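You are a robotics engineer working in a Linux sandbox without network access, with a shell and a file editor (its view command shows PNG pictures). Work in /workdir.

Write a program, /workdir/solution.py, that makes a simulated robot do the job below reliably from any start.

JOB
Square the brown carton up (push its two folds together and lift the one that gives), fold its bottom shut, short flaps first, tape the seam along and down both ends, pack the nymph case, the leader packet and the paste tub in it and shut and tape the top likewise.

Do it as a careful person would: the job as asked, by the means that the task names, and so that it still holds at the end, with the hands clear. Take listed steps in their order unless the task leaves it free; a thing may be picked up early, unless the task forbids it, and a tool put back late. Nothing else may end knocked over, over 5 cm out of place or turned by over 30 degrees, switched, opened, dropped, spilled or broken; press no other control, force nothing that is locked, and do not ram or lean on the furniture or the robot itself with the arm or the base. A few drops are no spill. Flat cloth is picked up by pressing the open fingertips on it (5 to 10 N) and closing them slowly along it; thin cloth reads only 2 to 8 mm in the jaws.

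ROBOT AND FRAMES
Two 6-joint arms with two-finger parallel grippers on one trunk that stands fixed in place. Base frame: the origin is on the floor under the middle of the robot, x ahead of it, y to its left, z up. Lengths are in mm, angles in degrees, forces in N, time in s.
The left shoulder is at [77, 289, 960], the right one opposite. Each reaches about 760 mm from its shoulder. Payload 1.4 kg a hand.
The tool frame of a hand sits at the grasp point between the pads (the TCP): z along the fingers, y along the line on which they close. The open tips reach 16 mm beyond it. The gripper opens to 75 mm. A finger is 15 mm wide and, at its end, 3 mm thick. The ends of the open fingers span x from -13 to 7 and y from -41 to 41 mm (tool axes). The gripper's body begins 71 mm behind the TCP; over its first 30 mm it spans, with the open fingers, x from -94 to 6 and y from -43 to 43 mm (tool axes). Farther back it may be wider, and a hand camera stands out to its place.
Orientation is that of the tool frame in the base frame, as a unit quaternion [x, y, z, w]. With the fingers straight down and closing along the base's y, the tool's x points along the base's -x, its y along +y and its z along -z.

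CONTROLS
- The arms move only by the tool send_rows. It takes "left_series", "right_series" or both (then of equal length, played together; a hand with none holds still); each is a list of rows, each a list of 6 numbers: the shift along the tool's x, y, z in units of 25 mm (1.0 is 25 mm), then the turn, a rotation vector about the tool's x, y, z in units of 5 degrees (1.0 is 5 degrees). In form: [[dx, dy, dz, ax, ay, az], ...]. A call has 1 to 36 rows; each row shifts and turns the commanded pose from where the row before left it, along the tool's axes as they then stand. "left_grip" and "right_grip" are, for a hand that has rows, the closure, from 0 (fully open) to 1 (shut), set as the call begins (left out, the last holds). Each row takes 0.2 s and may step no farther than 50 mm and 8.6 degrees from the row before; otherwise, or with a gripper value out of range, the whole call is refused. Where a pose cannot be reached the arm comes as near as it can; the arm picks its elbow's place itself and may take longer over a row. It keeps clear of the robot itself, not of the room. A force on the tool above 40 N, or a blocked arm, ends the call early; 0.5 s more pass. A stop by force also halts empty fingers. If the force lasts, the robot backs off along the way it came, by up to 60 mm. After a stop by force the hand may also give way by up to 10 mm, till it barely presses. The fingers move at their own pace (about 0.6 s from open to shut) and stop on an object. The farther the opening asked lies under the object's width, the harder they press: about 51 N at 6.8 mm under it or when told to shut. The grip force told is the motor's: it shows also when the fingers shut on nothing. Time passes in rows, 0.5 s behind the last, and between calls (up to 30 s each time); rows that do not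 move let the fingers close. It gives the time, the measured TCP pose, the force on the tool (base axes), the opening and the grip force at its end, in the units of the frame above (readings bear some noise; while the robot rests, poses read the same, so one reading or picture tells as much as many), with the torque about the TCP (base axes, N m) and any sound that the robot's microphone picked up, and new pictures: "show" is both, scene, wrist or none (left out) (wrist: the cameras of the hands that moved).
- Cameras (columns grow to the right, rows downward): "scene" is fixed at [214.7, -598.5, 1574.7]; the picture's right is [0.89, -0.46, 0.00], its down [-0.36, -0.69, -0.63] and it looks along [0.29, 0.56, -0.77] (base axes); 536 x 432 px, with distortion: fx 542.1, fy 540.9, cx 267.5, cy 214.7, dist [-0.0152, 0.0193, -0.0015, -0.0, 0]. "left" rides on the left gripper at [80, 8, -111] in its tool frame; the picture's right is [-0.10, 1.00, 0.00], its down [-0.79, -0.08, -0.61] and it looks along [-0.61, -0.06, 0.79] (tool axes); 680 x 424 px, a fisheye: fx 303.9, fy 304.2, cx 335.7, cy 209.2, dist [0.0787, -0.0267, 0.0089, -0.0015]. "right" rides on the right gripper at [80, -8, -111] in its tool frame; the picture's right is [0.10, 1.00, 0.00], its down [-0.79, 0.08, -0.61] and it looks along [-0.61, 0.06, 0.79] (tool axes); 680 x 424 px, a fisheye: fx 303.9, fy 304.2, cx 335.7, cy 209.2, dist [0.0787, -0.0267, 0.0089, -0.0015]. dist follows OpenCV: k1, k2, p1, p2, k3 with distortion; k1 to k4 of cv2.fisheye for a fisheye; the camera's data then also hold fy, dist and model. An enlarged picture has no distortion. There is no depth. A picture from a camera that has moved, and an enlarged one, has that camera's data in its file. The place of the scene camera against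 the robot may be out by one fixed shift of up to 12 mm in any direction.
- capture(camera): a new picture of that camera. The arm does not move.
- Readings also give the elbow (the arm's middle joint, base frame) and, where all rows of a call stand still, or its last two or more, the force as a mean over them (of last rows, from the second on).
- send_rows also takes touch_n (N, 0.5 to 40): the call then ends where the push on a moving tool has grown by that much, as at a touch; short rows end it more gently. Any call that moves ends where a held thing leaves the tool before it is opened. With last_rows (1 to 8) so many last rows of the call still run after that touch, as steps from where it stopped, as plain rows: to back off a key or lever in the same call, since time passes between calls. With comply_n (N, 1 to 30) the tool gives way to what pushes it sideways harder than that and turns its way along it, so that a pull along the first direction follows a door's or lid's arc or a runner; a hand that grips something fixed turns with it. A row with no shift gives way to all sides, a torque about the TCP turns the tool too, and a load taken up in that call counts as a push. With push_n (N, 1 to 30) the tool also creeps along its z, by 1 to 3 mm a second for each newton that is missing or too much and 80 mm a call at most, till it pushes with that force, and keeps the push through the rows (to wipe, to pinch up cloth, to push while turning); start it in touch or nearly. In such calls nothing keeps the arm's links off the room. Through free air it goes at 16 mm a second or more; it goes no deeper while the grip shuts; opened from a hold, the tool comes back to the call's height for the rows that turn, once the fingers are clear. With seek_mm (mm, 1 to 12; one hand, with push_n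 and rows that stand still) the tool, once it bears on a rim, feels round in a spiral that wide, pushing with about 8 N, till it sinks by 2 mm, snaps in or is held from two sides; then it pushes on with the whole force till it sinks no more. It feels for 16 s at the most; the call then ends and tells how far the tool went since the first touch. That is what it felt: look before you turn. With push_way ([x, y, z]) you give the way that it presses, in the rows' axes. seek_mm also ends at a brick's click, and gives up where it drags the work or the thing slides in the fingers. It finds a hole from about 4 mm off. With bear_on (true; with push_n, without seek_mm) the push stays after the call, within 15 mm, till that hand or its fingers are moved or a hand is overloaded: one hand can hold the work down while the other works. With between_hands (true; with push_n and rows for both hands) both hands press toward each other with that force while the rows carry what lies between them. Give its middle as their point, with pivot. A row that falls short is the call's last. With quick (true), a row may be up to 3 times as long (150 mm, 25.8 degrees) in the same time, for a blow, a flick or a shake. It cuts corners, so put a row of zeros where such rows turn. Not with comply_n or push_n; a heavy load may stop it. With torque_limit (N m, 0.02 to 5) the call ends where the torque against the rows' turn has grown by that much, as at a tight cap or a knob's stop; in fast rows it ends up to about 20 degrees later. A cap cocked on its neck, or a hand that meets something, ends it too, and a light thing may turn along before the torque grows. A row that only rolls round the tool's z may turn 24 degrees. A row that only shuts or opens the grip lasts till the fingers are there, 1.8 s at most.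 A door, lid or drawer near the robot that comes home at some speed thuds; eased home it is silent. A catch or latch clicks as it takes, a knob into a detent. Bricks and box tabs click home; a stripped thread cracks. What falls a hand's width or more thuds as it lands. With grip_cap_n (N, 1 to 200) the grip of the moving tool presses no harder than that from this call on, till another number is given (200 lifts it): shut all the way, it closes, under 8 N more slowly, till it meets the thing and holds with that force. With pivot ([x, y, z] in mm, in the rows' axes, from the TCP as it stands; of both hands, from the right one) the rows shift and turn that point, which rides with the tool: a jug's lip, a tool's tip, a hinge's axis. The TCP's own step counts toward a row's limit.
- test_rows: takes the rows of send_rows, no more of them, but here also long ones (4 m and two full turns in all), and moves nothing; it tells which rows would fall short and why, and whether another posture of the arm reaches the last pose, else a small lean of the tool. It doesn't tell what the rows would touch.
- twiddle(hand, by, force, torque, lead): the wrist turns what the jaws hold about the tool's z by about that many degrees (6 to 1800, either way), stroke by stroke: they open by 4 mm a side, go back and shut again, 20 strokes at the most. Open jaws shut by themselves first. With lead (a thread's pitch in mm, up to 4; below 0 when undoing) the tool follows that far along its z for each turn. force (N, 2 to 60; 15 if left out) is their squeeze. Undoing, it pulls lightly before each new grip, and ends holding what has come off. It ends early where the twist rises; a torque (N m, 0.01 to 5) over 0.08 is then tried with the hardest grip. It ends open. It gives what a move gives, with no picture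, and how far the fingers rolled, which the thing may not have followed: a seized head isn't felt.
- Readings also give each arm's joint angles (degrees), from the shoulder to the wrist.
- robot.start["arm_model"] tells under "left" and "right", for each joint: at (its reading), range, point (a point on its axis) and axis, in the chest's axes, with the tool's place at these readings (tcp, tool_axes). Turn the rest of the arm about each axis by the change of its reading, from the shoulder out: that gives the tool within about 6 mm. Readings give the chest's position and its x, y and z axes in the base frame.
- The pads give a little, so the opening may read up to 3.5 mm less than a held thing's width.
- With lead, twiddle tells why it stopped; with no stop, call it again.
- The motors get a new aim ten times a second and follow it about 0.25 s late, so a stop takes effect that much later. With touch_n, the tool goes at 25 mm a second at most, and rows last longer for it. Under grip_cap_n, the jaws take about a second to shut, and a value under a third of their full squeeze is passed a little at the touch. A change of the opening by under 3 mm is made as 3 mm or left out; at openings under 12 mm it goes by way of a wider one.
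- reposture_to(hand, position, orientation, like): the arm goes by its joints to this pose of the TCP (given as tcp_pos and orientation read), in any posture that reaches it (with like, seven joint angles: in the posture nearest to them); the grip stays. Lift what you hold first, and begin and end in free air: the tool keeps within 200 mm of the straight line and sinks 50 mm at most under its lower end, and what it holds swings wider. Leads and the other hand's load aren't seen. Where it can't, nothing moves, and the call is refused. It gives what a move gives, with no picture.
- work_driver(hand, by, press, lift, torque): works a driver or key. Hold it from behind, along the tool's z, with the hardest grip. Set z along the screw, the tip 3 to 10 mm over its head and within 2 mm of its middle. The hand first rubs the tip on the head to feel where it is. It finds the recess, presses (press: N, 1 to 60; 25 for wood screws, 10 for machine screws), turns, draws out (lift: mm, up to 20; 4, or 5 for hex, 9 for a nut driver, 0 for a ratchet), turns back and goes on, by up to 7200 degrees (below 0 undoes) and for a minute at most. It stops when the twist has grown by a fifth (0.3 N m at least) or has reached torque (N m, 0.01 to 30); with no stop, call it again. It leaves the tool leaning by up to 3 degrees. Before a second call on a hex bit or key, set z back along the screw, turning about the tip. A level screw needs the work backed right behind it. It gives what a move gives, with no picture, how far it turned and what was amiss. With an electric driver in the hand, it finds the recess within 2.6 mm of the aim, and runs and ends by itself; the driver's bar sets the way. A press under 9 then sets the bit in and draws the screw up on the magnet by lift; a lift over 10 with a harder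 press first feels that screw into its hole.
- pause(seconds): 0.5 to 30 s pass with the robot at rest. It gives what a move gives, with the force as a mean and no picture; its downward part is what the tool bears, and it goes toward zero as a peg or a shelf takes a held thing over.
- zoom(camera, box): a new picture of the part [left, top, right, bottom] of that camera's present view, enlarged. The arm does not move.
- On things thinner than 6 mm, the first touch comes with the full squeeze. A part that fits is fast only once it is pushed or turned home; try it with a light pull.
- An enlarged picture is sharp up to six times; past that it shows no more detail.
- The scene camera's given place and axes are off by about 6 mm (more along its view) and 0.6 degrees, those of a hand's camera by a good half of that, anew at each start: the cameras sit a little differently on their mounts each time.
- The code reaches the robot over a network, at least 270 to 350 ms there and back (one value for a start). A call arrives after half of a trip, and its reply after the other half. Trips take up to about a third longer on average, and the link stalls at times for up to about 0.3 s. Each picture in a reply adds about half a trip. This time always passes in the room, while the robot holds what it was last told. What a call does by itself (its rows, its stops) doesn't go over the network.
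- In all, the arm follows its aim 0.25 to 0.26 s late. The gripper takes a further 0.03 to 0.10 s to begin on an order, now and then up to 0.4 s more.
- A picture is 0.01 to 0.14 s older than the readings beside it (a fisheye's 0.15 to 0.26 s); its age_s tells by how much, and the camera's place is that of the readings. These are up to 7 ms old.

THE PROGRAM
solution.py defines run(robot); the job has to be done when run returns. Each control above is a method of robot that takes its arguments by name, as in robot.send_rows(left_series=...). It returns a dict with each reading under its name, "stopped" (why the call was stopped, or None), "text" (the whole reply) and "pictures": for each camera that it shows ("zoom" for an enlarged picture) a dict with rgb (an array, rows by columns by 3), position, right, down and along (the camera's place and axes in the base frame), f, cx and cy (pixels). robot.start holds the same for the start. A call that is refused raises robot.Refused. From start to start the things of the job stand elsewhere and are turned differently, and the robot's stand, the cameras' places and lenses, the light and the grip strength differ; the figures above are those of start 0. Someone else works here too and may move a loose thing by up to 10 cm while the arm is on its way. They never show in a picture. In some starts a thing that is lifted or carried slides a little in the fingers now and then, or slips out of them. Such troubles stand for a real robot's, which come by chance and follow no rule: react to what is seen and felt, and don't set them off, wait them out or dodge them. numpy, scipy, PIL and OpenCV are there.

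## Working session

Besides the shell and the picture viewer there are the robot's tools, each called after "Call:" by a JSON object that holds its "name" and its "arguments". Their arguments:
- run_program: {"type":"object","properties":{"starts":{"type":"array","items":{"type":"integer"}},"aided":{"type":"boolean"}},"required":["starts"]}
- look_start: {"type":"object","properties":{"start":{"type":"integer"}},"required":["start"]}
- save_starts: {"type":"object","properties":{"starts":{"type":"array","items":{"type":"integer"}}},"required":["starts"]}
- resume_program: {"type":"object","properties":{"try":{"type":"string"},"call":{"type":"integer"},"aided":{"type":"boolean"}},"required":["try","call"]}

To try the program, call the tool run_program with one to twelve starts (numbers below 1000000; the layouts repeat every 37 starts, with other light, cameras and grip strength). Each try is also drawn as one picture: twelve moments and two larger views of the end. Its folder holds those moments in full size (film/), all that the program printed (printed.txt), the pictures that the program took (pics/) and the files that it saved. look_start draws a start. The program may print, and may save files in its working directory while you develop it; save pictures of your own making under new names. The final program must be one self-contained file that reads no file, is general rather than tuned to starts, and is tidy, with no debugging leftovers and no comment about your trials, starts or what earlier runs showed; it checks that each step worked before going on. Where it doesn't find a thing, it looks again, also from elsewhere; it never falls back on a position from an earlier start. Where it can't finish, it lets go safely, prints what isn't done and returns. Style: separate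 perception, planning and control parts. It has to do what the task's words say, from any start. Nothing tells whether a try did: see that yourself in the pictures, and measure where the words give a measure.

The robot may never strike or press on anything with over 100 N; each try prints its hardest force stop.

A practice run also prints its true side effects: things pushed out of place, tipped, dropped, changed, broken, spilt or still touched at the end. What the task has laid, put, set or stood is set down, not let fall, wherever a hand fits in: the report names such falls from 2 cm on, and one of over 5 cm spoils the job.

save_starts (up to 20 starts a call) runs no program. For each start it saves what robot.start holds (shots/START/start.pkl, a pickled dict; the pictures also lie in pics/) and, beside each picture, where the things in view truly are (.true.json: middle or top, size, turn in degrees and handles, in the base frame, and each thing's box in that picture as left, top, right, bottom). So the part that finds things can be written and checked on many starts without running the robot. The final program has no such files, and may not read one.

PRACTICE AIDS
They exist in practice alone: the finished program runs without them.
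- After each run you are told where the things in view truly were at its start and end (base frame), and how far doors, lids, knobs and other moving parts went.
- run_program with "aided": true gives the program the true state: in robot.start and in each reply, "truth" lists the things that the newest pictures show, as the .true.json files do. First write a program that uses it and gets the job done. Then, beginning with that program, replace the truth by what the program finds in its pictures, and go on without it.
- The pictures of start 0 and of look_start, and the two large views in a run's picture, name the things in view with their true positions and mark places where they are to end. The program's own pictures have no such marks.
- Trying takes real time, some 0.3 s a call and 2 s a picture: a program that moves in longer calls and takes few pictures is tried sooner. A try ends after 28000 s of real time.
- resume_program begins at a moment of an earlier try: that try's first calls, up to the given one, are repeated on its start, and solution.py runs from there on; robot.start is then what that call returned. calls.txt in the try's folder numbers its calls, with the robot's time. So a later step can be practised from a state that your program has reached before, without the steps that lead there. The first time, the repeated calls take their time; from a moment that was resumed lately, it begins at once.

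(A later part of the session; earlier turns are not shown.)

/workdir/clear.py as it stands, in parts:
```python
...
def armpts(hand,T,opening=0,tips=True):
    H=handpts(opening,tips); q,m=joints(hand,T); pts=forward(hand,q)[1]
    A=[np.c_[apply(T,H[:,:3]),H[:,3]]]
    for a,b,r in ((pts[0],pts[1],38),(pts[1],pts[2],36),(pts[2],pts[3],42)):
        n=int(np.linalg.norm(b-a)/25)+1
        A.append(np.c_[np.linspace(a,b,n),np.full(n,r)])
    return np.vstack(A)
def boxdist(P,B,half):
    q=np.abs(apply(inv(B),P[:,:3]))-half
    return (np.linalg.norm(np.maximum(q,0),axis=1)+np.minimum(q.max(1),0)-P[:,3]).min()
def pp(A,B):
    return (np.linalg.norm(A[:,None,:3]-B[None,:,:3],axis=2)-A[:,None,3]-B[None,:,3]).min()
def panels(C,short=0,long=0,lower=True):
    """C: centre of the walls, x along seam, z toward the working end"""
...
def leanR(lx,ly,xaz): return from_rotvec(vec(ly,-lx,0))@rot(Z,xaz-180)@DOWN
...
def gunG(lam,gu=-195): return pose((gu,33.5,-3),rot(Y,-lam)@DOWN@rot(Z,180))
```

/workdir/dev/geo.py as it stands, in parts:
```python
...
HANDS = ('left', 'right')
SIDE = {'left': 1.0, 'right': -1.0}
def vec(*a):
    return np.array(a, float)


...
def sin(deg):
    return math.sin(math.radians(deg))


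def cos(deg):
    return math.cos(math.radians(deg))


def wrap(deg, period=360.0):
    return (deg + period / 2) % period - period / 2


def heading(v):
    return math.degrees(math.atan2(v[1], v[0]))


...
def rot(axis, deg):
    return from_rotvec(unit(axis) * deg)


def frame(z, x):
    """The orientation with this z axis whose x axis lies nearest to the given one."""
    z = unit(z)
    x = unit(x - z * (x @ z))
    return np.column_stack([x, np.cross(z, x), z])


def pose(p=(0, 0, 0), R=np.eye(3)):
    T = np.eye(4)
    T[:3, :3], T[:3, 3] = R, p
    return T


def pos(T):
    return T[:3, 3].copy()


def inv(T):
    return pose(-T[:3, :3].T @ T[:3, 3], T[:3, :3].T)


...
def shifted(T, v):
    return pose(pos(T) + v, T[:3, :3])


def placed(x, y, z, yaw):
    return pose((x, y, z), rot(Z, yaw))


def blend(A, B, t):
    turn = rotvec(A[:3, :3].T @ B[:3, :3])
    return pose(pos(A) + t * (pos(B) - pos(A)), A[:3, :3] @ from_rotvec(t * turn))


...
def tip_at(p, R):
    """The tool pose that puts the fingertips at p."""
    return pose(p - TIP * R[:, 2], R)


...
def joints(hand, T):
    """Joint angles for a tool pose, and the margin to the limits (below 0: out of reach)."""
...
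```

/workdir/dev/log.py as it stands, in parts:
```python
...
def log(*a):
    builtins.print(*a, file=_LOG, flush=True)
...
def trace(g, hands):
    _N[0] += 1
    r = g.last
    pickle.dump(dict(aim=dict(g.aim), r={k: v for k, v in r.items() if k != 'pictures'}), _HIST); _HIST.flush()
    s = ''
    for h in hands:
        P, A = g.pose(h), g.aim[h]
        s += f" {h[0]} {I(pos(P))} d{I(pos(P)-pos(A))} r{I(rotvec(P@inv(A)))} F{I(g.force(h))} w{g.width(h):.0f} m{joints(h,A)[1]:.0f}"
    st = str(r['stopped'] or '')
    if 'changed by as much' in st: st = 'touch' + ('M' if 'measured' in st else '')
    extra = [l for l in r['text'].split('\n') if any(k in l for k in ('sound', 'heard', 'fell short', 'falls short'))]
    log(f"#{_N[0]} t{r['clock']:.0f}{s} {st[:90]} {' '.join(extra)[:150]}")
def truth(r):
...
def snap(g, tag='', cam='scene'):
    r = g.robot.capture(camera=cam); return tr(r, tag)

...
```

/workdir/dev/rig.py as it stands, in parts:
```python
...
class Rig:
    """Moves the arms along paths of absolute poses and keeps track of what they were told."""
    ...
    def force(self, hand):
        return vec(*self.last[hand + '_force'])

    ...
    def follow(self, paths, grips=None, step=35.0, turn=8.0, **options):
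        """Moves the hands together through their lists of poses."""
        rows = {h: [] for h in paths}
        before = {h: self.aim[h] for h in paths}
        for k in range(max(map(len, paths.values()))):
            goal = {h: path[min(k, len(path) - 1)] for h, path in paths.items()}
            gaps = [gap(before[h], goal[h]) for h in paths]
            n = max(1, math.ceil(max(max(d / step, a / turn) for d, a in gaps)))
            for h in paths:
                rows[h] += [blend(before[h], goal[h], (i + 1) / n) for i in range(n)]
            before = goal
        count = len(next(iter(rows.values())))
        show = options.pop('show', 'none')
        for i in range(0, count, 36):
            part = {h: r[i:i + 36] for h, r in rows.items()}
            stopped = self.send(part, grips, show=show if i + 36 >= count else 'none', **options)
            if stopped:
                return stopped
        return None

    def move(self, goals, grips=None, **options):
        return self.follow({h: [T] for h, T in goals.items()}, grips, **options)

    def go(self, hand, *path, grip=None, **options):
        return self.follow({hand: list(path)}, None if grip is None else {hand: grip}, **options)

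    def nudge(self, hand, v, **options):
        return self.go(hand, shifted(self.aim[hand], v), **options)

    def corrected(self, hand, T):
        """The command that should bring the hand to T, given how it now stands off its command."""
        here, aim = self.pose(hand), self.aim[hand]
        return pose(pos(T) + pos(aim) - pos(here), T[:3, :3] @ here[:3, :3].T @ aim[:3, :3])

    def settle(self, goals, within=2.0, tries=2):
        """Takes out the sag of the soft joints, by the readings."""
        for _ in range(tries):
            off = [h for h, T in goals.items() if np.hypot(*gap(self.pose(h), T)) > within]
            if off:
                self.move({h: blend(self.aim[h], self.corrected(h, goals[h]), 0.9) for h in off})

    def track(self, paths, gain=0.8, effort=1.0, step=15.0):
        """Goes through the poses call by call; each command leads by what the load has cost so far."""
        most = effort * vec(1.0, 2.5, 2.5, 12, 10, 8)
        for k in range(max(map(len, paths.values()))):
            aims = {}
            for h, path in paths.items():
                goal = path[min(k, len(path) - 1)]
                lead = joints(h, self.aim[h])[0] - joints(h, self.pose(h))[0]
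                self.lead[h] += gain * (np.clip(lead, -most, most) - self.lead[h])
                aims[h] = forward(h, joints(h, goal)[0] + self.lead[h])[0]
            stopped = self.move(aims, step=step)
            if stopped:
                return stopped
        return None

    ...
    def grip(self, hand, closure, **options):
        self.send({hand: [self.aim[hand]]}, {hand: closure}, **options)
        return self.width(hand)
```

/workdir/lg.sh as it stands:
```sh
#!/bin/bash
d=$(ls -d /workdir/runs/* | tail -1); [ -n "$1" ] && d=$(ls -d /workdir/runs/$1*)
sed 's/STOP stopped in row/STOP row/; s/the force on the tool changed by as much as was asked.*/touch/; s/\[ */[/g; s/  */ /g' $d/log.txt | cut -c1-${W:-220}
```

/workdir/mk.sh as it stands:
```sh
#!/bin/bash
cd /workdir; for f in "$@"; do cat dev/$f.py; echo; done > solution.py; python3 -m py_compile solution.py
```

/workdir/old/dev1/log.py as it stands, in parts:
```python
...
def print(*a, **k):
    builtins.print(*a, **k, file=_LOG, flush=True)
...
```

View /workdir/view/m.png

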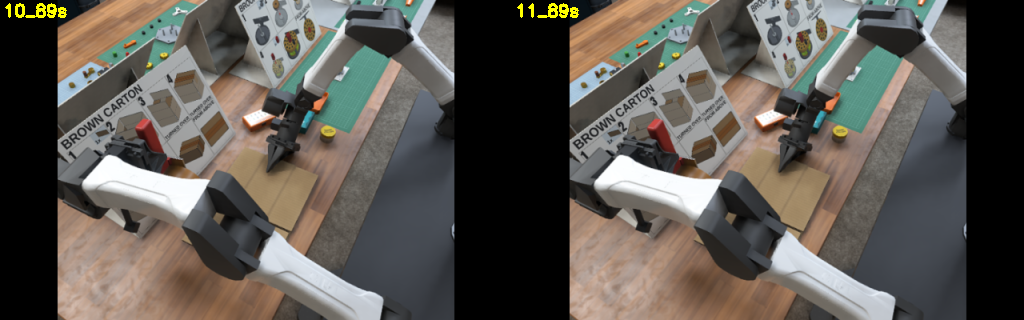

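```bash
cd /workdir
cat > k8.py <<'E'
from clear import *
def tipflap(C,out,half,hz,a,r,along,R):
    # out: outward unit vector in the carton frame
    side=np.cross(Z,out)
    p=out*(half-r*sin(a)+8.5*cos(a))+Z*(hz+r*cos(a)+8.5*sin(a))+side*along
    return C@tip_at(p,R)
for z in (846,780):
  for cx,cy in ((370,40),(420,40),(455,40)):
    C=placed(cx,cy,z,90); s=''
    for a in (-15,50,100):
        T={'left':tipflap(C,X,100,42,a,50,0,leanR(-40,0,0)),'right':tipflap(C,-X,100,42,a,50,0,leanR(40,0,180))}
        A={h:armpts(h,T[h]) for h in T}; P=panels(C,a,0)
        s+=f" | a{a} m{joints('left',T['left'])[1]:.0f},{joints('right',T['right'])[1]:.0f} hh{pp(A['left'],A['right']):.0f} lf{min(boxdist(A[h],*P[k]) for h in T for k in ('long1','long-1')):.0f}"
    T={'left':tipflap(C,X,100,42,135,50,0,leanR(0,0,0)),'right':tipflap(C,-X,100,42,135,50,0,leanR(0,0,180))}
    s+=f" | deep m{joints('left',T['left'])[1]:.0f},{joints('right',T['right'])[1]:.0f}"
    print(z,cx,s)
    for phi in (20,35):
      C=placed(cx,cy,z,phi); s=''
      for a in (-15,50,90):
        T={'left':tipflap(C,Y,70,46,a,50,30,leanR(15,-30,180)),'right':tipflap(C,-Y,70,46,a,50,-30,leanR(15,30,180))}
        A={h:armpts(h,T[h]) for h in T}
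        s+=f" | a{a} m{joints('left',T['left'])[1]:.0f},{joints('right',T['right'])[1]:.0f} hh{pp(A['left'],A['right']):.0f}"
      print('   long',phi,s)
E
python3 k8.py
```

```text
846 370  | a-15 m31,41 hh175 lf64 | a50 m40,48 hh67 lf49 | a100 m51,56 hh32 lf27 | deep m28,20
   long 20  | a-15 m44,40 hh176 | a50 m50,45 hh68 | a90 m48,53 hh34
   long 35  | a-15 m41,24 hh176 | a50 m45,32 hh68 | a90 m45,40 hh34
846 420  | a-15 m27,36 hh175 lf64 | a50 m35,41 hh67 lf49 | a100 m45,50 hh32 lf27 | deep m23,12
   long 20  | a-15 m53,33 hh176 | a50 m60,39 hh68 | a90 m58,46 hh34
   long 35  | a-15 m48,13 hh176 | a50 m50,23 hh68 | a90 m49,31 hh34
846 455  | a-15 m23,31 hh175 lf64 | a50 m30,36 hh67 lf49 | a100 m40,45 hh32 lf27 | deep m17,-3
   long 20  | a-15 m56,28 hh176 | a50 m58,33 hh68 | a90 m65,41 hh34
   long 35  | a-15 m54,-5 hh176 | a50 m53,12 hh68 | a90 m52,23 hh34
780 370  | a-15 m41,52 hh175 lf64 | a50 m51,55 hh67 lf49 | a100 m52,56 hh32 lf27 | deep m41,33
   long 20  | a-15 m33,54 hh176 | a50 m40,59 hh68 | a90 m40,64 hh34
   long 35  | a-15 m29,38 hh176 | a50 m38,45 hh68 | a90 m39,53 hh34
780 420  | a-15 m39,50 hh175 lf64 | a50 m49,53 hh67 lf49 | a100 m51,54 hh32 lf27 | deep m35,25
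   long 20  | a-15 m43,47 hh176 | a50 m50,53 hh68 | a90 m50,59 hh34
   long 35  | a-15 m37,28 hh176 | a50 m47,37 hh68 | a90 m48,44 hh34
780 455  | a-15 m37,45 hh175 lf64 | a50 m44,50 hh67 lf49 | a100 m50,53 hh32 lf27 | deep m30,16
   long 20  | a-15 m51,41 hh176 | a50 m58,47 hh68 | a90 m58,53 hh34
   long 35  | a-15 m44,18 hh176 | a50 m53,28 hh68 | a90 m52,36 hh34
```

```bash
cd /workdir; cat >> dev/log.py <<'E'
def lying_frame(T):
    c=T['c']; yaw=c['yaw']+180; w=T.get('c left wall',{'now':87})['now']
    l=rot(Z,yaw)@X; a=np.cross(l,Z)
    return pose(vec(*c['centre'])+68*Z+l*70*cos(w)*-1,np.column_stack([l,-Z,-a]))
def tipflap(C,out,half,hz,a,r,along,R):
    side=np.cross(Z,out)
    p=out*(half-r*sin(a)+8.5*cos(a))+Z*(hz+r*cos(a)+8.5*sin(a))+side*along
    return C@tip_at(p,R)
PARK={'left':pose((270,330,1000),leanR(15,-15,180)),'right':pose((270,-250,1000),leanR(15,15,180))}
def stand(g,near,z=846,tag=''):
    T=snap(g,tag)
    for a,b in (('c','c back wall'),('c left wall','c right wall')):
        if a in T and b in T and 'centre' in T[a] and 'centre' in T[b]:
            c=(vec(*T[a]['centre'])+vec(*T[b]['centre']))/2
            yaw=T['c']['yaw'] if 'c' in T else heading(vec(*T[a]['centre'])-vec(*T[b]['centre']))
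            return placed(c[0],c[1],z,wrap(yaw-near,180)+near)
E
cat > dev/x.py <<'E'
def run(robot):
    g=Rig(robot)
    g.move({'left':shifted(g.aim['left'],vec(0,40,130)),'right':shifted(g.aim['right'],vec(0,-40,80))})
    g.move(PARK)
    T=snap(g); L=lying_frame(T)
    G=pose((-30,-68,84),frame(vec(1,0,-1),vec(-1,0,-1)))
    hinge=pose((0,-68,46))
    bent=lambda b: hinge@pose(R=rot(X,b))@inv(hinge)
    G0=pose(pos(G),rot(X,15)@G[:3,:3])
    back=pose((0,0,-70))
    g.go('right',shifted(L@G0@back,vec(0,0,60)),L@G0@back,grip=0.2)
    g.go('right',L@G0,step=20); g.settle({'right':L@G0}); 
    g.go('right',L@bent(15)@G,grip=1,step=5)
    C=placed(410,50,846,90)
    up=shifted(L,vec(0,10,50))
    g.go('right',up@bent(15)@G,step=10)
    path=[blend(up,shifted(C,vec(0,0,25)),t)@bent(15-15*t)@G for t in np.linspace(0,1,8)]
    g.go('right',*path,step=20,turn=5)
    g.go('right',C@G,step=8)
    g.grip('right',0.5); g.go('right',g.aim['right']@pose((0,0,-120))); g.move(PARK)
    C=stand(g,90); log(pos(C))
    def short(h,a,lean=42,r=50): return tipflap(C,SIDE[h]*X,100,42,a,r,0,leanR(-lean*SIDE[h],0,90-90*SIDE[h]))
    g.move({h:shifted(short(h,-25),vec(0,0,70)) for h in HANDS},{'left':1,'right':1})
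    g.move({h:short(h,-25) for h in HANDS},step=15); g.settle({h:short(h,-25) for h in HANDS}); snap(g)
    for a in (5,25,45,65,85,100,100):
        g.track({h:[short(h,a)] for h in HANDS}); snap(g,a)
    g.follow({h:[short(h,a) for a in (80,55)]+[shifted(short(h,55),vec(0,0,60))] for h in HANDS},step=15); snap(g,'out')
    for h,o in (HANDS,HANDS[::-1]):
        g.move({o:PARK[o]})
        g.go(h,shifted(short(h,55,5),vec(0,0,50)),short(h,50,5))
        for k in range(3):
            g.track({h:[short(h,a,5) for a in (75,100,120,135,140)]}); snap(g,'in')
            g.follow({h:[short(h,a,5) for a in (110,85,60)]},step=15); snap(g,'out')
        g.nudge(h,vec(0,0,70))
    g.move(PARK); C=stand(g,90); log(pos(C))
E
./mk.sh geo log rig x
```

```text
(no output)
```

Call:
{"name": "resume_program", "arguments": {"try": "017_start20", "call": 90, "aided": true}}

```text
start 20: the program ran to its end; ended at 308 s after 90 calls; force stops 0; side effects: none; picture: runs/022_start20/film.png
truly, at the start (base frame, mm): brown carton middle [435.0, 180.0, 732.0], turned -90.0 degrees; nymph case middle [571.0, -183.0, 743.0], turned -118.0 degrees; brown carton inside top [395.0, 180.0, 803.0], turned -90.0 degrees; leader packet middle [448.0, -245.0, 744.0], turned -86.0 degrees; paste tub middle [355.0, -228.0, 746.0], turned 38.0 degrees; spool nut middle [460.0, -555.0, 775.0], turned -90.0 degrees; reel spool middle [460.0, -555.0, 759.0], turned -130.0 degrees; reel frame middle [466.0, -555.0, 754.0], turned -90.0 degrees; scrap tray middle [460.0, -355.0, 741.0], turned -87.0 degrees; brown carton front bottom flap middle [354.0, 180.0, 732.0], turned to 0.0 degrees (shut 90.0, open 0.0); brown carton left bottom flap middle [358.0, 210.0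, 738.0], turned to 0.0 degrees (shut 90.0, open 0.0); brown carton back bottom flap middle [354.0, 40.0, 741.0], turned to 0.0 degrees (shut 90.0, open 0.0); brown carton right bottom flap middle [358.0, 10.0, 734.0], turned to -0.0 degrees (shut 90.0, open 0.0); brown carton left wall middle [435.0, 210.0, 738.0], turned to 2.0 degrees (shut 90.0, open 0.0); brown carton back wall middle [435.0, 40.0, 741.0], turned to 178.0 degrees (shut 90.0, open 0.0); brown carton right wall middle [435.0, 10.0, 734.0], turned to 2.0 degrees (shut 90.0, open 0.0)
truly, at the end (base frame, mm): brown carton middle [352.0, 67.0, 846.0], turned -94.0 degrees; nymph case middle [571.0, -183.0, 743.0], turned -118.0 degrees; brown carton inside top [423.0, 62.0, 886.0], turned -94.0 degrees; leader packet middle [448.0, -245.0, 744.0], turned -86.0 degrees; paste tub middle [355.0, -228.0, 746.0], turned 38.0 degrees; brown carton left bottom flap middle [427.0, 126.0, 898.0], turned to 73.5 degrees (shut 90.0, open 0.0); brown carton left wall middle [431.0, 160.0, 846.0], turned to 87.2 degrees (shut 90.0, open 0.0); brown carton front bottom flap middle [351.0, 67.0, 928.0], turned to -1.4 degrees (shut 90.0, open 0.0); brown carton right wall middle [415.0, -43.0, 846.0], turned to 87.2 degrees (shut 90.0, open 0.0); brown carton right bottom flap middle [419.0, -14.0, 909.0], turned to 54.5 degrees (shut 90.0, open 0.0); red tape gun middle [454.0, 415.0, 759.0], turned 0.0 degrees; brown carton left top flap middle [431.0, 159.0, 769.0], turned to 1.2 degrees (shut 90.0, open 0.0); scrap tray middle [460.0, -355.0, 741.0], turned -87.0 degrees; brown carton right top flap middle [415.0, -43.0, 769.0], turned to -0.0 degrees (shut 90.0, open 0.0); brown carton front top flap middle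 [351.0, 67.0, 765.0], turned to -0.2 degrees (shut 90.0, open 0.0); brown carton back bottom flap middle [495.0, 49.0, 928.0], turned to -1.3 degrees (shut 90.0, open 0.0)
truly, parts that move: brown carton front bottom flap turns from 90 (shut) to 0 (open) degrees: 0 at the start, -3.1 to 1 on the way, -1.4 at the end; brown carton left bottom flap turns from 90 (shut) to 0 (open) degrees: 0 at the start, 0 to 130.8 on the way, 73.5 at the end; brown carton back bottom flap turns from 90 (shut) to 0 (open) degrees: 0 at the start, -12.7 to 0.1 on the way, -1.3 at the end; brown carton right bottom flap turns from 90 (shut) to 0 (open) degrees: -0 at the start, -0 to 97.3 on the way, 54.5 at the end; brown carton left wall turns from 90 (shut) to 0 (open) degrees: 2 at the start, 2 to 92.7 on the way, 87.2 at the end; brown carton back wall turns from 90 (shut) to 0 (open) degrees: 178 at the start, 87.3 to 178 on the way, 92.8 at the end; brown carton right wall turns from 90 (shut) to 0 (open) degrees: 2 at the start, 2 to 92.7 on the way, 87.2 at the end; brown carton left top flap turns from 90 (shut) to 0 (open) degrees: 1.4 at the start, 1.2 to 1.4 on the way, 1.2 at the end
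```

```bash
cd /workdir; W=150 ./lg.sh | grep -v '^#' | sed 's/| t l.*| c=/c=/; s/| gun.*//; s/l.r.f.b//'; W=150 ./lg.sh | grep '^#' | sed -n '14,21p;26,31p'
```

```text
 T walls 92/92/88 | b  -0/-0/1/0 c=415,145,732 y-94 t0 
 T walls 85/85/95 | b  -0/-0/1/-1 c=331,62,846 y-92 t90 
[402.5 53.5 846. ]
 T walls 85/85/95 | b  -0/-0/1/-1 c=331,62,846 y-92 t90
 T 5 walls 85/85/95 | b  2/2/1/-1 c=331,59,846 y-92 t90
 T 25 walls 85/85/95 | b  14/13/1/-1 c=331,59,846 y-91 t90
 T 45 walls 85/85/95 | b  35/32/-0/-1 c=331,59,846 y-91 t90
 T 65 walls 84/84/96 | b  53/52/-3/-3 c=332,60,846 y-91 t90
 T 85 walls 87/87/93 | b  79/78/-2/-2 c=336,61,846 y-91 t90
 T 100 walls 87/87/93 | b  91/91/-2/-2 c=336,61,846 y-91 t90
 T 100 walls 87/87/93 | b  92/96/-2/-2 c=336,61,846 y-91 t90
 T out walls 87/87/93 | b  50/51/-2/-2 c=336,61,846 y-91 t90
 T in walls 89/89/91 | b  131/51/-1/-1 c=341,60,846 y-93 t90
 T out walls 89/89/91 | b  71/51/-1/-1 c=341,60,846 y-93 t90
 T in walls 89/89/91 | b  129/51/-1/-1 c=341,60,846 y-93 t90
 T out walls 89/89/91 | b  73/51/-1/-1 c=344,62,846 y-93 t90
 T in walls 89/89/91 | b  127/51/-1/-1 c=345,63,846 y-93 t90
 T out walls 89/89/91 | b  74/51/-1/-1 c=347,64,846 y-94 t90
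 T in walls 87/87/93 | b  74/92/-1/-1 c=348,65,849 y-94 t90
 T out walls 87/87/93 | b  74/52/-1/-1 c=348,66,846 y-94 t90
 T in walls 87/87/93 | b  74/94/-1/-1 c=350,64,848 y-94 t90
 T out walls 87/87/93 | b  74/53/-1/-1 c=350,68,846 y-94 t90
 T in walls 87/87/93 | b  74/97/-1/-1 c=351,64,849 y-94 t90
 T out walls 87/87/93 | b  74/54/-1/-1 c=352,67,846 y-94 t90
 T walls 87/87/- | b  74/54/-1/-1 c=352,67,846 y-94 t90 
[423. 58.5 846. ]
#14 t221 l 402,193,944 d-5,0,2 r0,1,0 F-1,-1,2 w0 m24 r 394,-90,944 d-4,-4,2 r0,0,0 F0,0,0 w0 m44 
#15 t222 l 408,192,940 d-4,-1,1 r-1,2,0 F-2,-1,0 w0 m25 r 399,-85,942 d-2,-3,2 r0,0,0 F0,0,1 w0 m44 
#16 t224 l 408,169,949 d-2,0,0 r-1,1,-1 F0,1,0 w0 m27 r 397,-61,951 d-3,-2,2 r1,-1,1 F-2,-2,-1 w0 m44 
#17 t225 l 407,156,948 d-1,5,-1 r1,0,0 F3,5,1 w0 m30 r 398,-50,946 d-3,-8,-1 r-1,0,0 F-3,-6,0 w0 m45 
#18 t227 l 404,139,941 d-2,8,-1 r2,0,0 F2,4,3 w0 m34 r 394,-35,938 d-8,-14,-3 r-3,1,0 F-2,-8,0 w0 m49 
#19 t229 l 404,126,929 d-3,11,-1 r3,1,1 F0,7,5 w0 m39 r 397,-22,928 d-9,-19,-3 r-4,2,-1 F-2,-10,5 w0 m53 
#20 t230 l 407,112,916 d0,7,2 r2,0,1 F0,4,3 w0 m44 r 403,-1,917 d-6,-11,1 r-2,1,-1 F0,-3,5 w0 m53 
#21 t232 l 406,106,903 d2,0,4 r0,0,0 F-1,2,5 w0 m46 r 406,7,907 d0,1,8 r1,-1,0 F1,1,2 w0 m53 
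#26 t244 l 405,109,928 d-5,-1,5 r-1,1,-1 F-1,0,2 w0 m20 
#27 t245 l 405,104,904 d-4,-1,5 r-1,1,-1 F-1,0,4 w0 m25 
#28 t246 l 406,107,887 d-2,-2,6 r-1,0,0 F0,0,3 w0 m28 
#29 t247 l 406,114,873 d-1,-2,4 r0,0,0 F2,-2,4 w0 m31 
#30 t248 l 406,116,869 d0,-3,3 r-1,0,1 F2,-3,3 w0 m31 
#31 t251 l 404,114,936 d0,-2,-1 r-1,0,0 F-1,0,-1 w0 m17 
```

```bash
cd /workdir; cat > dev/x.py <<'E'
def run(robot):
    g=Rig(robot)
    C=stand(g,90)
    G=pose((-30,-72,92),frame(vec(0.6,0,-1),vec(-1,0,-1)))
    back=pose((0,0,-70))
    g.go('right',C@G@back,grip=0.4); g.settle({'right':C@G@back}); g.go('right',g.corrected('right',C@G),step=15); g.grip('right',1)
    D=placed(410,40,846,25)
    g.go('right',*[shifted(blend(C,D,t),vec(0,0,12))@G for t in np.linspace(0,1,6)],D@G,step=15,turn=5)
    g.grip('right',0.5); g.go('right',g.aim['right']@back@back); g.move(PARK)
    C=stand(g,25); log(pos(C))
    def long(h,a,r=50): return tipflap(C,SIDE[h]*Y,70,46,a,r,0,leanR(15,-35*SIDE[h],180))
    g.move({h:shifted(long(h,-25),vec(0,0,70)) for h in HANDS},{'left':1,'right':1})
    g.move({h:long(h,-25) for h in HANDS},step=15); g.settle({h:long(h,-25) for h in HANDS}); snap(g)
    for a in (5,15,25,35,45,55,65,75,85,92,92):
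        g.track({h:[long(h,a,50 if a<60 else 45)] for h in HANDS}); snap(g,a)
    g.follow({h:[long(h,a) for a in (80,55)]+[shifted(long(h,55),vec(0,0,60))] for h in HANDS},step=15); snap(g,'out')
    g.move(PARK); C=stand(g,25); log(pos(C))
E
./mk.sh geo log rig x
```

```text
(no output)
```

Call:
{"name": "resume_program", "arguments": {"try": "022_start20", "call": 180, "aided": true}}

```text
start 20: the program ran to its end; ended at 359 s after 42 calls; force stops 7, the hardest at 50 N; side effects: swap carton front bottom is still touched; picture: runs/023_start20/film.png
truly, at the start (base frame, mm): brown carton middle [435.0, 180.0, 732.0], turned -90.0 degrees; nymph case middle [571.0, -183.0, 743.0], turned -118.0 degrees; brown carton inside top [395.0, 180.0, 803.0], turned -90.0 degrees; leader packet middle [448.0, -245.0, 744.0], turned -86.0 degrees; paste tub middle [355.0, -228.0, 746.0], turned 38.0 degrees; spool nut middle [460.0, -555.0, 775.0], turned -90.0 degrees; reel spool middle [460.0, -555.0, 759.0], turned -130.0 degrees; reel frame middle [466.0, -555.0, 754.0], turned -90.0 degrees; scrap tray middle [460.0, -355.0, 741.0], turned -87.0 degrees; brown carton front bottom flap middle [354.0, 180.0, 732.0], turned to 0.0 degrees (shut 90.0, open 0.0); brown carton left bottom flap middle [358.0, 210.0, 738.0], turned to 0.0 degrees (shut 90.0, open 0.0); brown carton back bottom flap middle [354.0, 40.0, 741.0], turned to 0.0 degrees (shut 90.0, open 0.0); brown carton right bottom flap middle [358.0, 10.0, 734.0], turned to -0.0 degrees (shut 90.0, open 0.0); brown carton left wall middle [435.0, 210.0, 738.0], turned to 2.0 degrees (shut 90.0, open 0.0); brown carton back wall middle [435.0, 40.0, 741.0], turned to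 178.0 degrees (shut 90.0, open 0.0); brown carton right wall middle [435.0, 10.0, 734.0], turned to 2.0 degrees (shut 90.0, open 0.0)
truly, at the end (base frame, mm): brown carton middle [287.0, 369.0, 897.0], turned 176.0 degrees; nymph case middle [571.0, -183.0, 743.0], turned -118.0 degrees; leader packet middle [448.0, -245.0, 744.0], turned -86.0 degrees; paste tub middle [355.0, -228.0, 746.0], turned 38.0 degrees; brown carton front bottom flap middle [285.0, 330.0, 968.0], turned to 0.8 degrees (shut 90.0, open 0.0); brown carton right bottom flap middle [206.0, 280.0, 918.0], turned to 53.9 degrees (shut 90.0, open 0.0); brown carton left bottom flap middle [347.0, 278.0, 909.0], turned to 73.8 degrees (shut 90.0, open 0.0); brown carton back bottom flap middle [272.0, 205.0, 902.0], turned to 1.3 degrees (shut 90.0, open 0.0); brown carton right wall middle [180.0, 312.0, 863.0], turned to 88.2 degrees (shut 90.0, open 0.0); brown carton left wall middle [383.0, 299.0, 863.0], turned to 88.2 degrees (shut 90.0, open 0.0); brown carton front top flap middle [290.0, 407.0, 825.0], turned to -0.9 degrees (shut 90.0, open 0.0); brown carton back wall middle [275.0, 242.0, 829.0], turned to 91.8 degrees (shut 90.0, open 0.0); brown carton right top flap middle [182.0, 349.0, 795.0], turned to 0.1 degrees (shut 90.0, open 0.0); brown carton left top flap middle [384.0, 335.0, 794.0], turned to 1.2 degrees (shut 90.0, open 0.0); brown carton back top flap middle [278.0, 284.0, 760.0], turned to 7.0 degrees (shut 90.0, open 0.0); red tape gun middle [454.0, 415.0, 759.0], turned 0.0 degrees
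truly, parts that move: brown carton front bottom flap turns from 90 (shut) to 0 (open) degrees: 0 at the start, -4.2 to 6.4 on the way, 0.8 at the end; brown carton left bottom flap turns from 90 (shut) to 0 (open) degrees: 0 at the start, 0 to 129.8 on the way, 73.8 at the end; brown carton back bottom flap turns from 90 (shut) to 0 (open) degrees: 0 at the start, -12.7 to 4.4 on the way, 1.3 at the end; brown carton right bottom flap turns from 90 (shut) to 0 (open) degrees: -0 at the start, -0 to 96.2 on the way, 53.9 at the end; brown carton left wall turns from 90 (shut) to 0 (open) degrees: 2 at the start, 2 to 92.7 on the way, 88.2 at the end; brown carton back wall turns from 90 (shut) to 0 (open) degrees: 178 at the start, 87.3 to 178 on the way, 91.8 at the end; brown carton right wall turns from 90 (shut) to 0 (open) degrees: 2 at the start, 2 to 92.7 on the way, 88.2 at the end; brown carton left top flap turns from 90 (shut) to 0 (open) degrees: 1.4 at the start, 1.2 to 1.4 on the way, 1.2 at the end
```

```bash
cd /workdir; tail -2 runs/022_start20/calls.txt; W=150 ./lg.sh | grep -v '^#' | sed 's/| t l.*| c=/c=/; s/| gun.*//; s/l.r.f.b//'; W=150 ./lg.sh | grep '^#' | sed -n '12,24p'
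```

```text
179 307.4 s send_rows
180 307.6 s capture
 T walls 87/87/- | b  74/54/-1/-1 c=351,69,846 y-94 t90 
 T walls -/89/91 | b  74/54/-1/-1 c=406,118,846 y-165 t90 
[424. 48.5 846. ]
 T walls 89/89/91 | b  74/54/-1/-1 c=406,118,846 y-165 t90
 T 5 walls 89/89/91 | b  74/54/-0/-1 c=408,116,848 y-165 t90
 T 15 walls 90/90/90 | b  74/54/4/2 c=408,114,846 y-167 t90
 T 25 walls 90/90/90 | b  74/54/5/4 c=411,113,846 y-167 t90
 T 35 walls 89/89/91 | b  74/54/6/4 c=412,113,846 y-167 t90
 T 45 walls 89/89/91 | b  74/54/6/4 c=412,112,846 y-167 t90
 T 55 walls 89/89/91 | b  74/54/6/3 c=413,112,846 y-167 t90
 T 65 walls 89/89/91 | b  74/54/6/3 c=414,108,846 y-167 t90
 T 75 walls 89/89/91 | b  74/54/6/3 c=415,106,846 y-167 t90
 T 85 walls 89/89/91 | b  74/54/6/3 c=416,101,846 y-167 t90
 T 92 walls 89/89/91 | b  74/54/6/3 c=417,96,846 y-167 t91
 T 92 walls 89/89/91 | b  74/54/6/3 c=418,93,846 y-167 t91
 T out walls 89/89/91 | b  74/54/6/3 c=421,91,846 y-168 t91
 T walls 88/88/92 | b  74/54/1/1 c=287,369,897 y176 t118
[281. 305.5 846. ]
#12 t332 l 394,150,946 d-1,0,1 r0,1,0 F2,0,2 w0 m57 r 456,-55,947 d-2,-4,-3 r3,-2,-7 F-2,0,0 w0 m27 
#13 t333 r 446,-57,946 d-5,-5,-4 r2,-1,-7 F-4,-1,-1 w0 m23 
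#14 t334 l 400,127,956 d1,0,2 r-1,-1,0 F-2,1,-1 w0 m58 r 404,-44,938 d-9,-1,-6 r3,0,-5 F3,0,0 w0 m28 
#15 t336 l 401,122,954 d1,3,1 r0,0,0 F-2,4,0 w0 m58 r 406,-41,935 d-7,-3,-5 r2,-1,-5 F-2,-3,0 w0 m28 
#16 t338 l 402,119,950 d0,10,-2 r2,0,0 F-3,8,3 w0 m59 r 405,-39,932 d-4,-10,-6 r1,-2,-6 F-2,-7,3 w0 m28 
#17 t339 l 403,116,944 d-2,22,-8 r6,0,1 F-6,16,8 w0 m61 r 405,-38,929 d-1,-22,-10 r-3,-2,-6 F0,-16,6 w0 m30 
#18 t341 l 403,114,936 d-5,37,-17 r10,2,2 F-5,25,13 w0 m63 r 405,-36,925 d0,-37,-14 r-7,-3,-6 F5,-22,15 w0 m34 
#19 t342 l 404,116,936 d0,0,0 r0,0,0 F-4,7,5 w0 m57 r 407,-40,925 d0,0,0 r0,0,0 F1,-6,6 w0 m38 stopped in row 2 (left hand): the force on the tool pas
#20 t345 l 405,114,935 d0,0,0 r0,0,0 F-5,7,10 w0 m59 r 408,-44,925 d0,0,0 r0,0,0 F5,-5,8 w0 m32 stopped in row 4 (left hand): the force on the tool pa
#21 t347 l 406,111,935 d0,0,0 r0,0,0 F-5,7,10 w0 m59 r 409,-46,925 d0,0,0 r0,0,0 F3,-3,6 w0 m31 stopped in row 4 (left hand): the force on the tool pa
#22 t349 l 408,106,934 d0,0,0 r0,0,0 F-6,7,10 w0 m61 r 410,-51,924 d0,0,0 r0,0,0 F-2,-5,4 w0 m31 stopped in row 5 (left hand): the force on the tool p
#23 t351 l 410,102,934 d0,0,0 r0,0,0 F-5,7,10 w0 m62 r 411,-55,923 d0,0,0 r0,0,0 F-1,-7,7 w0 m31 stopped in row 5 (right hand): the force on the tool 
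#24 t353 l 411,99,933 d0,0,0 r0,0,0 F-5,5,8 w0 m62 r 412,-58,922 d0,0,0 r0,0,0 F-1,-5,8 w0 m32 stopped in row 4 (right hand): the force on the tool pa
```

```bash
cd /workdir
W=130 ./lg.sh 022 | grep '^#' | sed -n '22,24p'; W=130 ./lg.sh 023 | grep '^#' | sed -n '1,9p'; awk '$2>232 && $2<243' runs/022_start20/calls.txt
cat > k9.py <<'E'
from clear import *
def tipflap(C,out,half,hz,a,r,along,R):
    side=np.cross(Z,out)
    p=out*(half-r*sin(a)+8.5*cos(a))+Z*(hz+r*cos(a)+8.5*sin(a))+side*along
    return C@tip_at(p,R)
for z in (846,780):
  for cx,cy in ((370,40),(420,40),(455,40)):
   for phi in (90,):
    C=placed(cx,cy,z,phi); s=''
    for lean in (40,54):
        H=C@tip_at(vec(-52,-20,45),leanR(-lean,0,180)); A=armpts('left',H)
        s+=f" | L{lean} q{joints('left',H)[0][3:].round()} m{joints('left',H)[1]:.0f}"
    for a in (-15,45,90):
        T=tipflap(C,Y,70,46,a,50,20,leanR(0,-40,90))
        s+=f" | a{a} m{joints('right',T)[1]:.0f} hh{pp(A,armpts('right',T)):.0f} Aflap{boxdist(A,*panels(C,90,max(a,0))['long1']):.0f}"
    print(z,cx,s)
E
python3 k9.py
```

```text
#22 t234 l 404,104,902 d1,-8,6 r-3,0,-1 F-1,0,1 w0 m45 r 405,3,904 d4,8,11 r3,-2,1 F-2,-1,3 w0 m55 
#23 t236 l 407,124,996 d2,-4,1 r-2,0,0 F1,-1,-2 w0 m22 r 401,-20,996 d1,1,1 r1,-1,0 F1,0,-2 w0 m36 
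#24 t240 r 274,-250,999 d4,0,-1 r1,-2,1 F2,0,1 w0 m22 
#1 t311 r 495,-13,1002 d5,-2,3 r2,-2,-4 F-1,-1,0 w44 m-8 
#2 t312 r 489,-14,995 d4,-6,0 r3,-2,-5 F0,1,0 w44 m-16 
#3 t313 r 492,-11,1000 d6,-6,2 r4,-3,-6 F-2,-1,0 w44 m-23 
#4 t315 r 484,22,936 d-2,-9,0 r3,0,-5 F-1,-2,1 w44 m-20 
#5 t317 r 486,23,937 d-1,-9,1 r3,-1,-6 F-3,-1,2 w3 m-20 
#6 t321 r 404,-40,936 d-9,-2,-2 r2,0,-5 F1,0,9 w3 m52 
#7 t322 r 405,-40,935 d-8,-2,-3 r2,0,-5 F0,0,2 w37 m52 
#8 t324 r 342,-61,1052 d-6,7,-6 r4,-1,-5 F0,0,-1 w37 m27 
#9 t326 l 269,328,1000 d-1,-2,0 r-1,0,0 F2,1,1 w0 m16 r 246,-238,983 d-24,12,-17 r2,-1,-7 F1,1,1 w37 m22 
120 232.3 s capture
121 233.6 s send_rows
122 233.9 s capture
123 236.4 s send_rows
124 236.7 s capture
125 240.0 s send_rows
126 242.2 s send_rows
846 370  | L40 q[ 25.  55. 123.] m-5 | L54 q[  6.  42. 126.] m-8 | a-15 m39 hh63 Aflap44 | a45 m45 hh12 Aflap0 | a90 m53 hh6 Aflap-1
846 420  | L40 q[ 32.  54. 119.] m-1 | L54 q[ 15.  41. 122.] m-4 | a-15 m44 hh63 Aflap45 | a45 m47 hh12 Aflap0 | a90 m54 hh6 Aflap-1
846 455  | L40 q[ 38.  53. 117.] m1 | L54 q[ 22.  40. 120.] m-2 | a-15 m45 hh63 Aflap46 | a45 m47 hh12 Aflap0 | a90 m54 hh6 Aflap-1
780 370  | L40 q[ 12.  55. 123.] m-5 | L54 q[ -7.  42. 126.] m-8 | a-15 m52 hh63 Aflap44 | a45 m54 hh12 Aflap0 | a90 m55 hh6 Aflap-1
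780 420  | L40 q[ 20.  54. 119.] m-1 | L54 q[  3.  41. 122.] m-4 | a-15 m54 hh63 Aflap45 | a45 m57 hh12 Aflap0 | a90 m58 hh6 Aflap-1
780 455  | L40 q[ 27.  53. 117.] m1 | L54 q[ 11.  40. 120.] m-2 | a-15 m56 hh63 Aflap46 | a45 m59 hh12 Aflap0 | a90 m60 hh6 Aflap-1
```

```bash
cd /workdir; cat > k10.py <<'E'
from clear import *
from scipy.optimize import differential_evolution
import sys
def tipflap(C,out,half,hz,a,r,along,R):
    side=np.cross(Z,out)
    p=out*(half-r*sin(a)+8.5*cos(a))+Z*(hz+r*cos(a)+8.5*sin(a))+side*along
    return C@tip_at(p,R)
mode,hold,sA,phi0=sys.argv[1],sys.argv[2],float(sys.argv[3]),(float(sys.argv[4]),float(sys.argv[5]))
push='right' if hold=='left' else 'left'
def ev(x,show=False):
    phi,rho,off,yaw,lx,ly,xaz,al=x
    worst=[]
    if mode=='hyp+': Hl=pose((0,off,45),rot(Z,yaw)@rot(X,rho))@tip_at(vec(52,0,0),leanR(54,0,0))
    if mode=='hyp-': Hl=pose((0,off,45),rot(Z,yaw)@rot(X,rho))@tip_at(vec(-52,0,0),leanR(-54,0,180))
    if mode=='jaw+': Hl=pose((0,off,45),rot(X,rho))@tip_at(vec(0,0,0),leanR(0,0,90))
    if mode=='jaw-': Hl=pose((0,off,45),rot(X,rho))@tip_at(vec(0,0,0),leanR(0,0,270))
    op=75 if mode[0]=='j' else 0
    for z,cx in ((846,450),(780,375),(846,375)):
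        C=placed(cx,40,z,phi); H=C@Hl
        T=[tipflap(C,sA*Y,70,46,a,52,al,leanR(lx,-sA*ly,xaz)) for a in (-15,40)]
        worst+=[joints(hold,H)[1]-10]+[joints(push,t)[1]-10 for t in T]
    A=armpts(hold,H,op); B=armpts(push,T[1]); k=int(sA)
    worst+=[pp(A,B)-42,boxdist(A,*panels(C,90,40)['long%d'%k])-3,boxdist(A,*panels(C,90,0)['long%d'%-k])-6]
    worst+=[boxdist(armpts(push,T[0],0,False),*panels(C,90,0)['long%d'%k])-10,boxdist(armpts(push,T[1],0,False),*panels(C,90,40)['long%d'%k])-3]
    if show: print(mode,hold,sA,np.round(x),np.round(worst))
    return -min(worst)
r=differential_evolution(ev,[phi0,(-50,50),(-50,50),(-20,20),(-45,45),(10,60),(0,360),(-55,55)],popsize=8,maxiter=35,seed=1,tol=0,polish=False)
ev(r.x,True)
E
(python3 k10.py hyp- left 1 65 100; python3 k10.py hyp- left -1 65 100; python3 k10.py hyp+ left -1 15 45;python3 k10.py hyp+ right 1 90 130) & (python3 k10.py jaw+ left -1 10 100; python3 k10.py jaw+ right -1 60 120; python3 k10.py jaw- right 1 0 45;  python3 k10.py jaw+ left 1 60 110); wait
```

```text
hyp- left 1.0 [ 71.  -1. -23.   4.  19.  46. 176.  49.] [11. 36. 40.  5. 32. 35.  5. 32. 35. 12.  0.  0. 21. 28.]
jaw+ left -1.0 [ 27. -34.   6.   3.  31.  53. 122.   3.] [47. 19. 22. 44. 20. 24. 52. 20. 24.  4. 12.  4. 25. 23.]
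jaw+ right -1.0 [116. -43.  14.   8. -43.  16. 112.  23.] [64. 17. 29. 46. 34. 35. 52. 30. 35.  0. 28. -3.  5. 12.]
hyp- left -1.0 [ 67.   3.  24.  -5.  43.  21.  59. -30.] [ 5. 10. 27. 25. 32. 26. 23. 31. 26. -1. -0.  1.  6. 14.]
jaw- right 1.0 [ 13.  35.  -5.  13.  12.  49. 229.  -3.] [14. 32. 23. 43. 21. 20. 30. 28. 20.  3. 11.  4. 23. 29.]
hyp+ left -1.0 [ 37.   1.  22.   1.  36.  36. 206.  46.] [13. 15. 31. 24. 37. 41. 24. 37. 41.  2.  0.  0. 14. 20.]
jaw+ left 1.0 [ 63. -15. -28.  -0.  37.  55.  71.  48.] [12. 23. 30. 37.  6. 19. 23.  6. 19.  0. 29. -3.  5. 16.]
hyp+ right 1.0 [115.  -0. -21.  -0. -42.  31. 296. -25.] [ 7. 28. 21.  6. 16. 14.  6. 24. 22.  2.  1. -0. 15. 17.]
```

```bash
cd /workdir; cat > k11.py <<'E'
from clear import *
from scipy.optimize import differential_evolution
import sys
def tipflap(C,out,half,hz,a,r,along,R):
    side=np.cross(Z,out)
    p=out*(half-r*sin(a)+8.5*cos(a))+Z*(hz+r*cos(a)+8.5*sin(a))+side*along
    return C@tip_at(p,R)
phi=float(sys.argv[1]); seed=int(sys.argv[2])
def ev(x,show=False):
    R={'left':leanR(*x[0:3]),'right':leanR(*x[3:6])}; off=x[6]
    worst=[]
    def T(C,h,a): return tipflap(C,SIDE[h]*X,100,42,a,48,SIDE[h]*off,R[h])
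    for z,cx in ((846,450),(780,375),(846,375)):
        C=placed(cx,40,z,phi)
        worst+=[min(joints(h,T(C,h,a))[1]-10 for a in (-20,90)) for h in HANDS]
    worst+=[pp(armpts('left',T(C,'left',90)),armpts('right',T(C,'right',90)))-40]
    for h in HANDS:
        w=[];w2=[]
        for a in (0,90):
            A=armpts(h,T(C,h,a),0,False); P=panels(C,a,0)
            w+=[boxdist(A,*P[k])-12 for k in ('long1','long-1')]; w2+=[boxdist(A,*P['short%d'%SIDE[h]])+2]
        worst+=[min(w),min(w2)]
    if show: print(phi,np.round(x),np.round(worst))
    return -min(worst)
r=differential_evolution(ev,[(-50,20),(-45,45),(90,330),(0,60),(-45,45),(90,330),(-40,40)],popsize=9,maxiter=40,seed=seed,tol=0,polish=False)
ev(r.x,True)
E
(python3 k11.py 35 1;python3 k11.py 35 2) & (python3 k11.py 42 1; python3 k11.py 71 1); wait
```

```text
35.0 [  1. -26.  90.  37. -20. 117.  -1.] [ 7. 38. 41. 26. 27. 26. 14. 17.  6.  8. 17.]
42.0 [ -0. -22.  98.  48.   5. 189.   6.] [ 7. 35. 37. 15. 23. 25.  9. 11.  7. 16. 21.]
35.0 [  1. -25.  97.  54.  -8. 140.   2.] [ 7. 27. 40. 10. 26. 20. 27. 11.  6.  9. 17.]
71.0 [-35. -20. 140.  53. -10. 165. -11.] [17. 42. 39. 17. 28. 27. 52. 16. 16. 17. 21.]
```

```bash
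cd /workdir; python3 - <<'E'
import re
s=open('dev/rig.py').read()
s=s.replace('''    def track(self, paths, gain=0.8, effort=1.0, step=15.0):''','''    def track(self, paths, gain=0.8, effort=1.0, step=15.0, most_n=18.0):''')
s=s.replace('''            if stopped:
                return stopped
        return None

    def touch''','''            if stopped or max(np.linalg.norm(self.force(h)) for h in paths) > most_n:
                return stopped or 'too hard'
        return None

    def touch''')
open('dev/rig.py','w').write(s)
s=open('dev/log.py').read()
s=s.replace("extra = [l for l in r['text'].split('\\n') if any(k in l for k in ('sound', 'heard', 'fell short', 'falls short'))]","extra = [l[:12]+l[-75:] if 'reach' in l else l for l in r['text'].split('\\n') if any(k in l for k in ('sound', 'heard', 'fell short', 'falls short', 'out of reach'))]")
open('dev/log.py','w').write(s)
E
cat > dev/x.py <<'E'
def turn1(g,C):
    T=snap(g); L=lying_frame(T)
    G=pose((-30,-68,84),frame(vec(1,0,-1),vec(-1,0,-1)))
    hinge=pose((0,-68,46))
    bent=lambda b: hinge@pose(R=rot(X,b))@inv(hinge)
    G0=pose(pos(G),rot(X,15)@G[:3,:3])
    back=pose((0,0,-70))
    g.go('right',shifted(L@G0@back,vec(0,0,60)),L@G0@back,grip=0.2)
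    g.go('right',L@G0,step=20); g.settle({'right':L@G0}); 
    g.go('right',L@bent(15)@G,grip=1,step=5)
    up=shifted(L,vec(0,10,50))
    g.go('right',up@bent(15)@G,step=10)
    path=[blend(up,shifted(C,vec(0,0,25)),t)@bent(15-15*t)@G for t in np.linspace(0,1,8)]
    g.go('right',*path,step=20,turn=5)
    g.go('right',C@G,step=8)
    g.grip('right',0.5); g.go('right',g.aim['right']@pose((0,0,-120))); g.move(PARK)
def run(robot):
    g=Rig(robot)
    g.move({'left':shifted(g.aim['left'],vec(0,40,130)),'right':shifted(g.aim['right'],vec(0,-40,80))})
    g.move(PARK)
    turn1(g,placed(410,50,846,38))
    C=stand(g,36); log(pos(C))
    RS={'left':leanR(-5,-27,90),'right':leanR(45,0,180)}
    def short(h,a,r=50): return tipflap(C,SIDE[h]*X,100,42,a,r,0,RS[h])
    up=lambda T,d=70: shifted(T,vec(0,0,d))
    g.move({h:up(short(h,-25)) for h in HANDS},{'left':1,'right':1})
    g.move({h:short(h,-25) for h in HANDS},step=15); g.settle({h:short(h,-25) for h in HANDS}); snap(g,'short')
    for a in (5,25,45,65,85,95,95):
        g.track({h:[short(h,a)] for h in HANDS}); snap(g,a)
    g.follow({h:[short(h,a) for a in (80,55)]+[up(short(h,55),60)] for h in HANDS},step=15); snap(g,'out')
    RL={'left':leanR(15,-35,180),'right':leanR(36,36,206)}
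    def long(h,a,s,r=52): return tipflap(C,SIDE[h]*Y,70,46,a,r,-SIDE[h]*s,RL[h])
    def hold(s,z,lean): return C@tip_at(vec(s,22,z),leanR(lean,0,0))
    g.go('right',up(long('right',-25,40),60),long('right',-25,40))
    g.go('left',hold(64,150,45)); g.go('left',hold(64,105,45)); g.settle({'left':hold(64,105,45)}); snap(g,'hold')
    g.lead={h:np.zeros(6) for h in HANDS}
    for p in ((64,75,45),(62,52,48),(58,45,54),(58,45,54)):
        g.track({'left':[hold(*p)]}); snap(g,p)
    for a in (5,20,35,45):
        g.track({'right':[long('right',a,40)]}); snap(g,a)
E
./mk.sh geo log rig x
```

```text
(no output)
```

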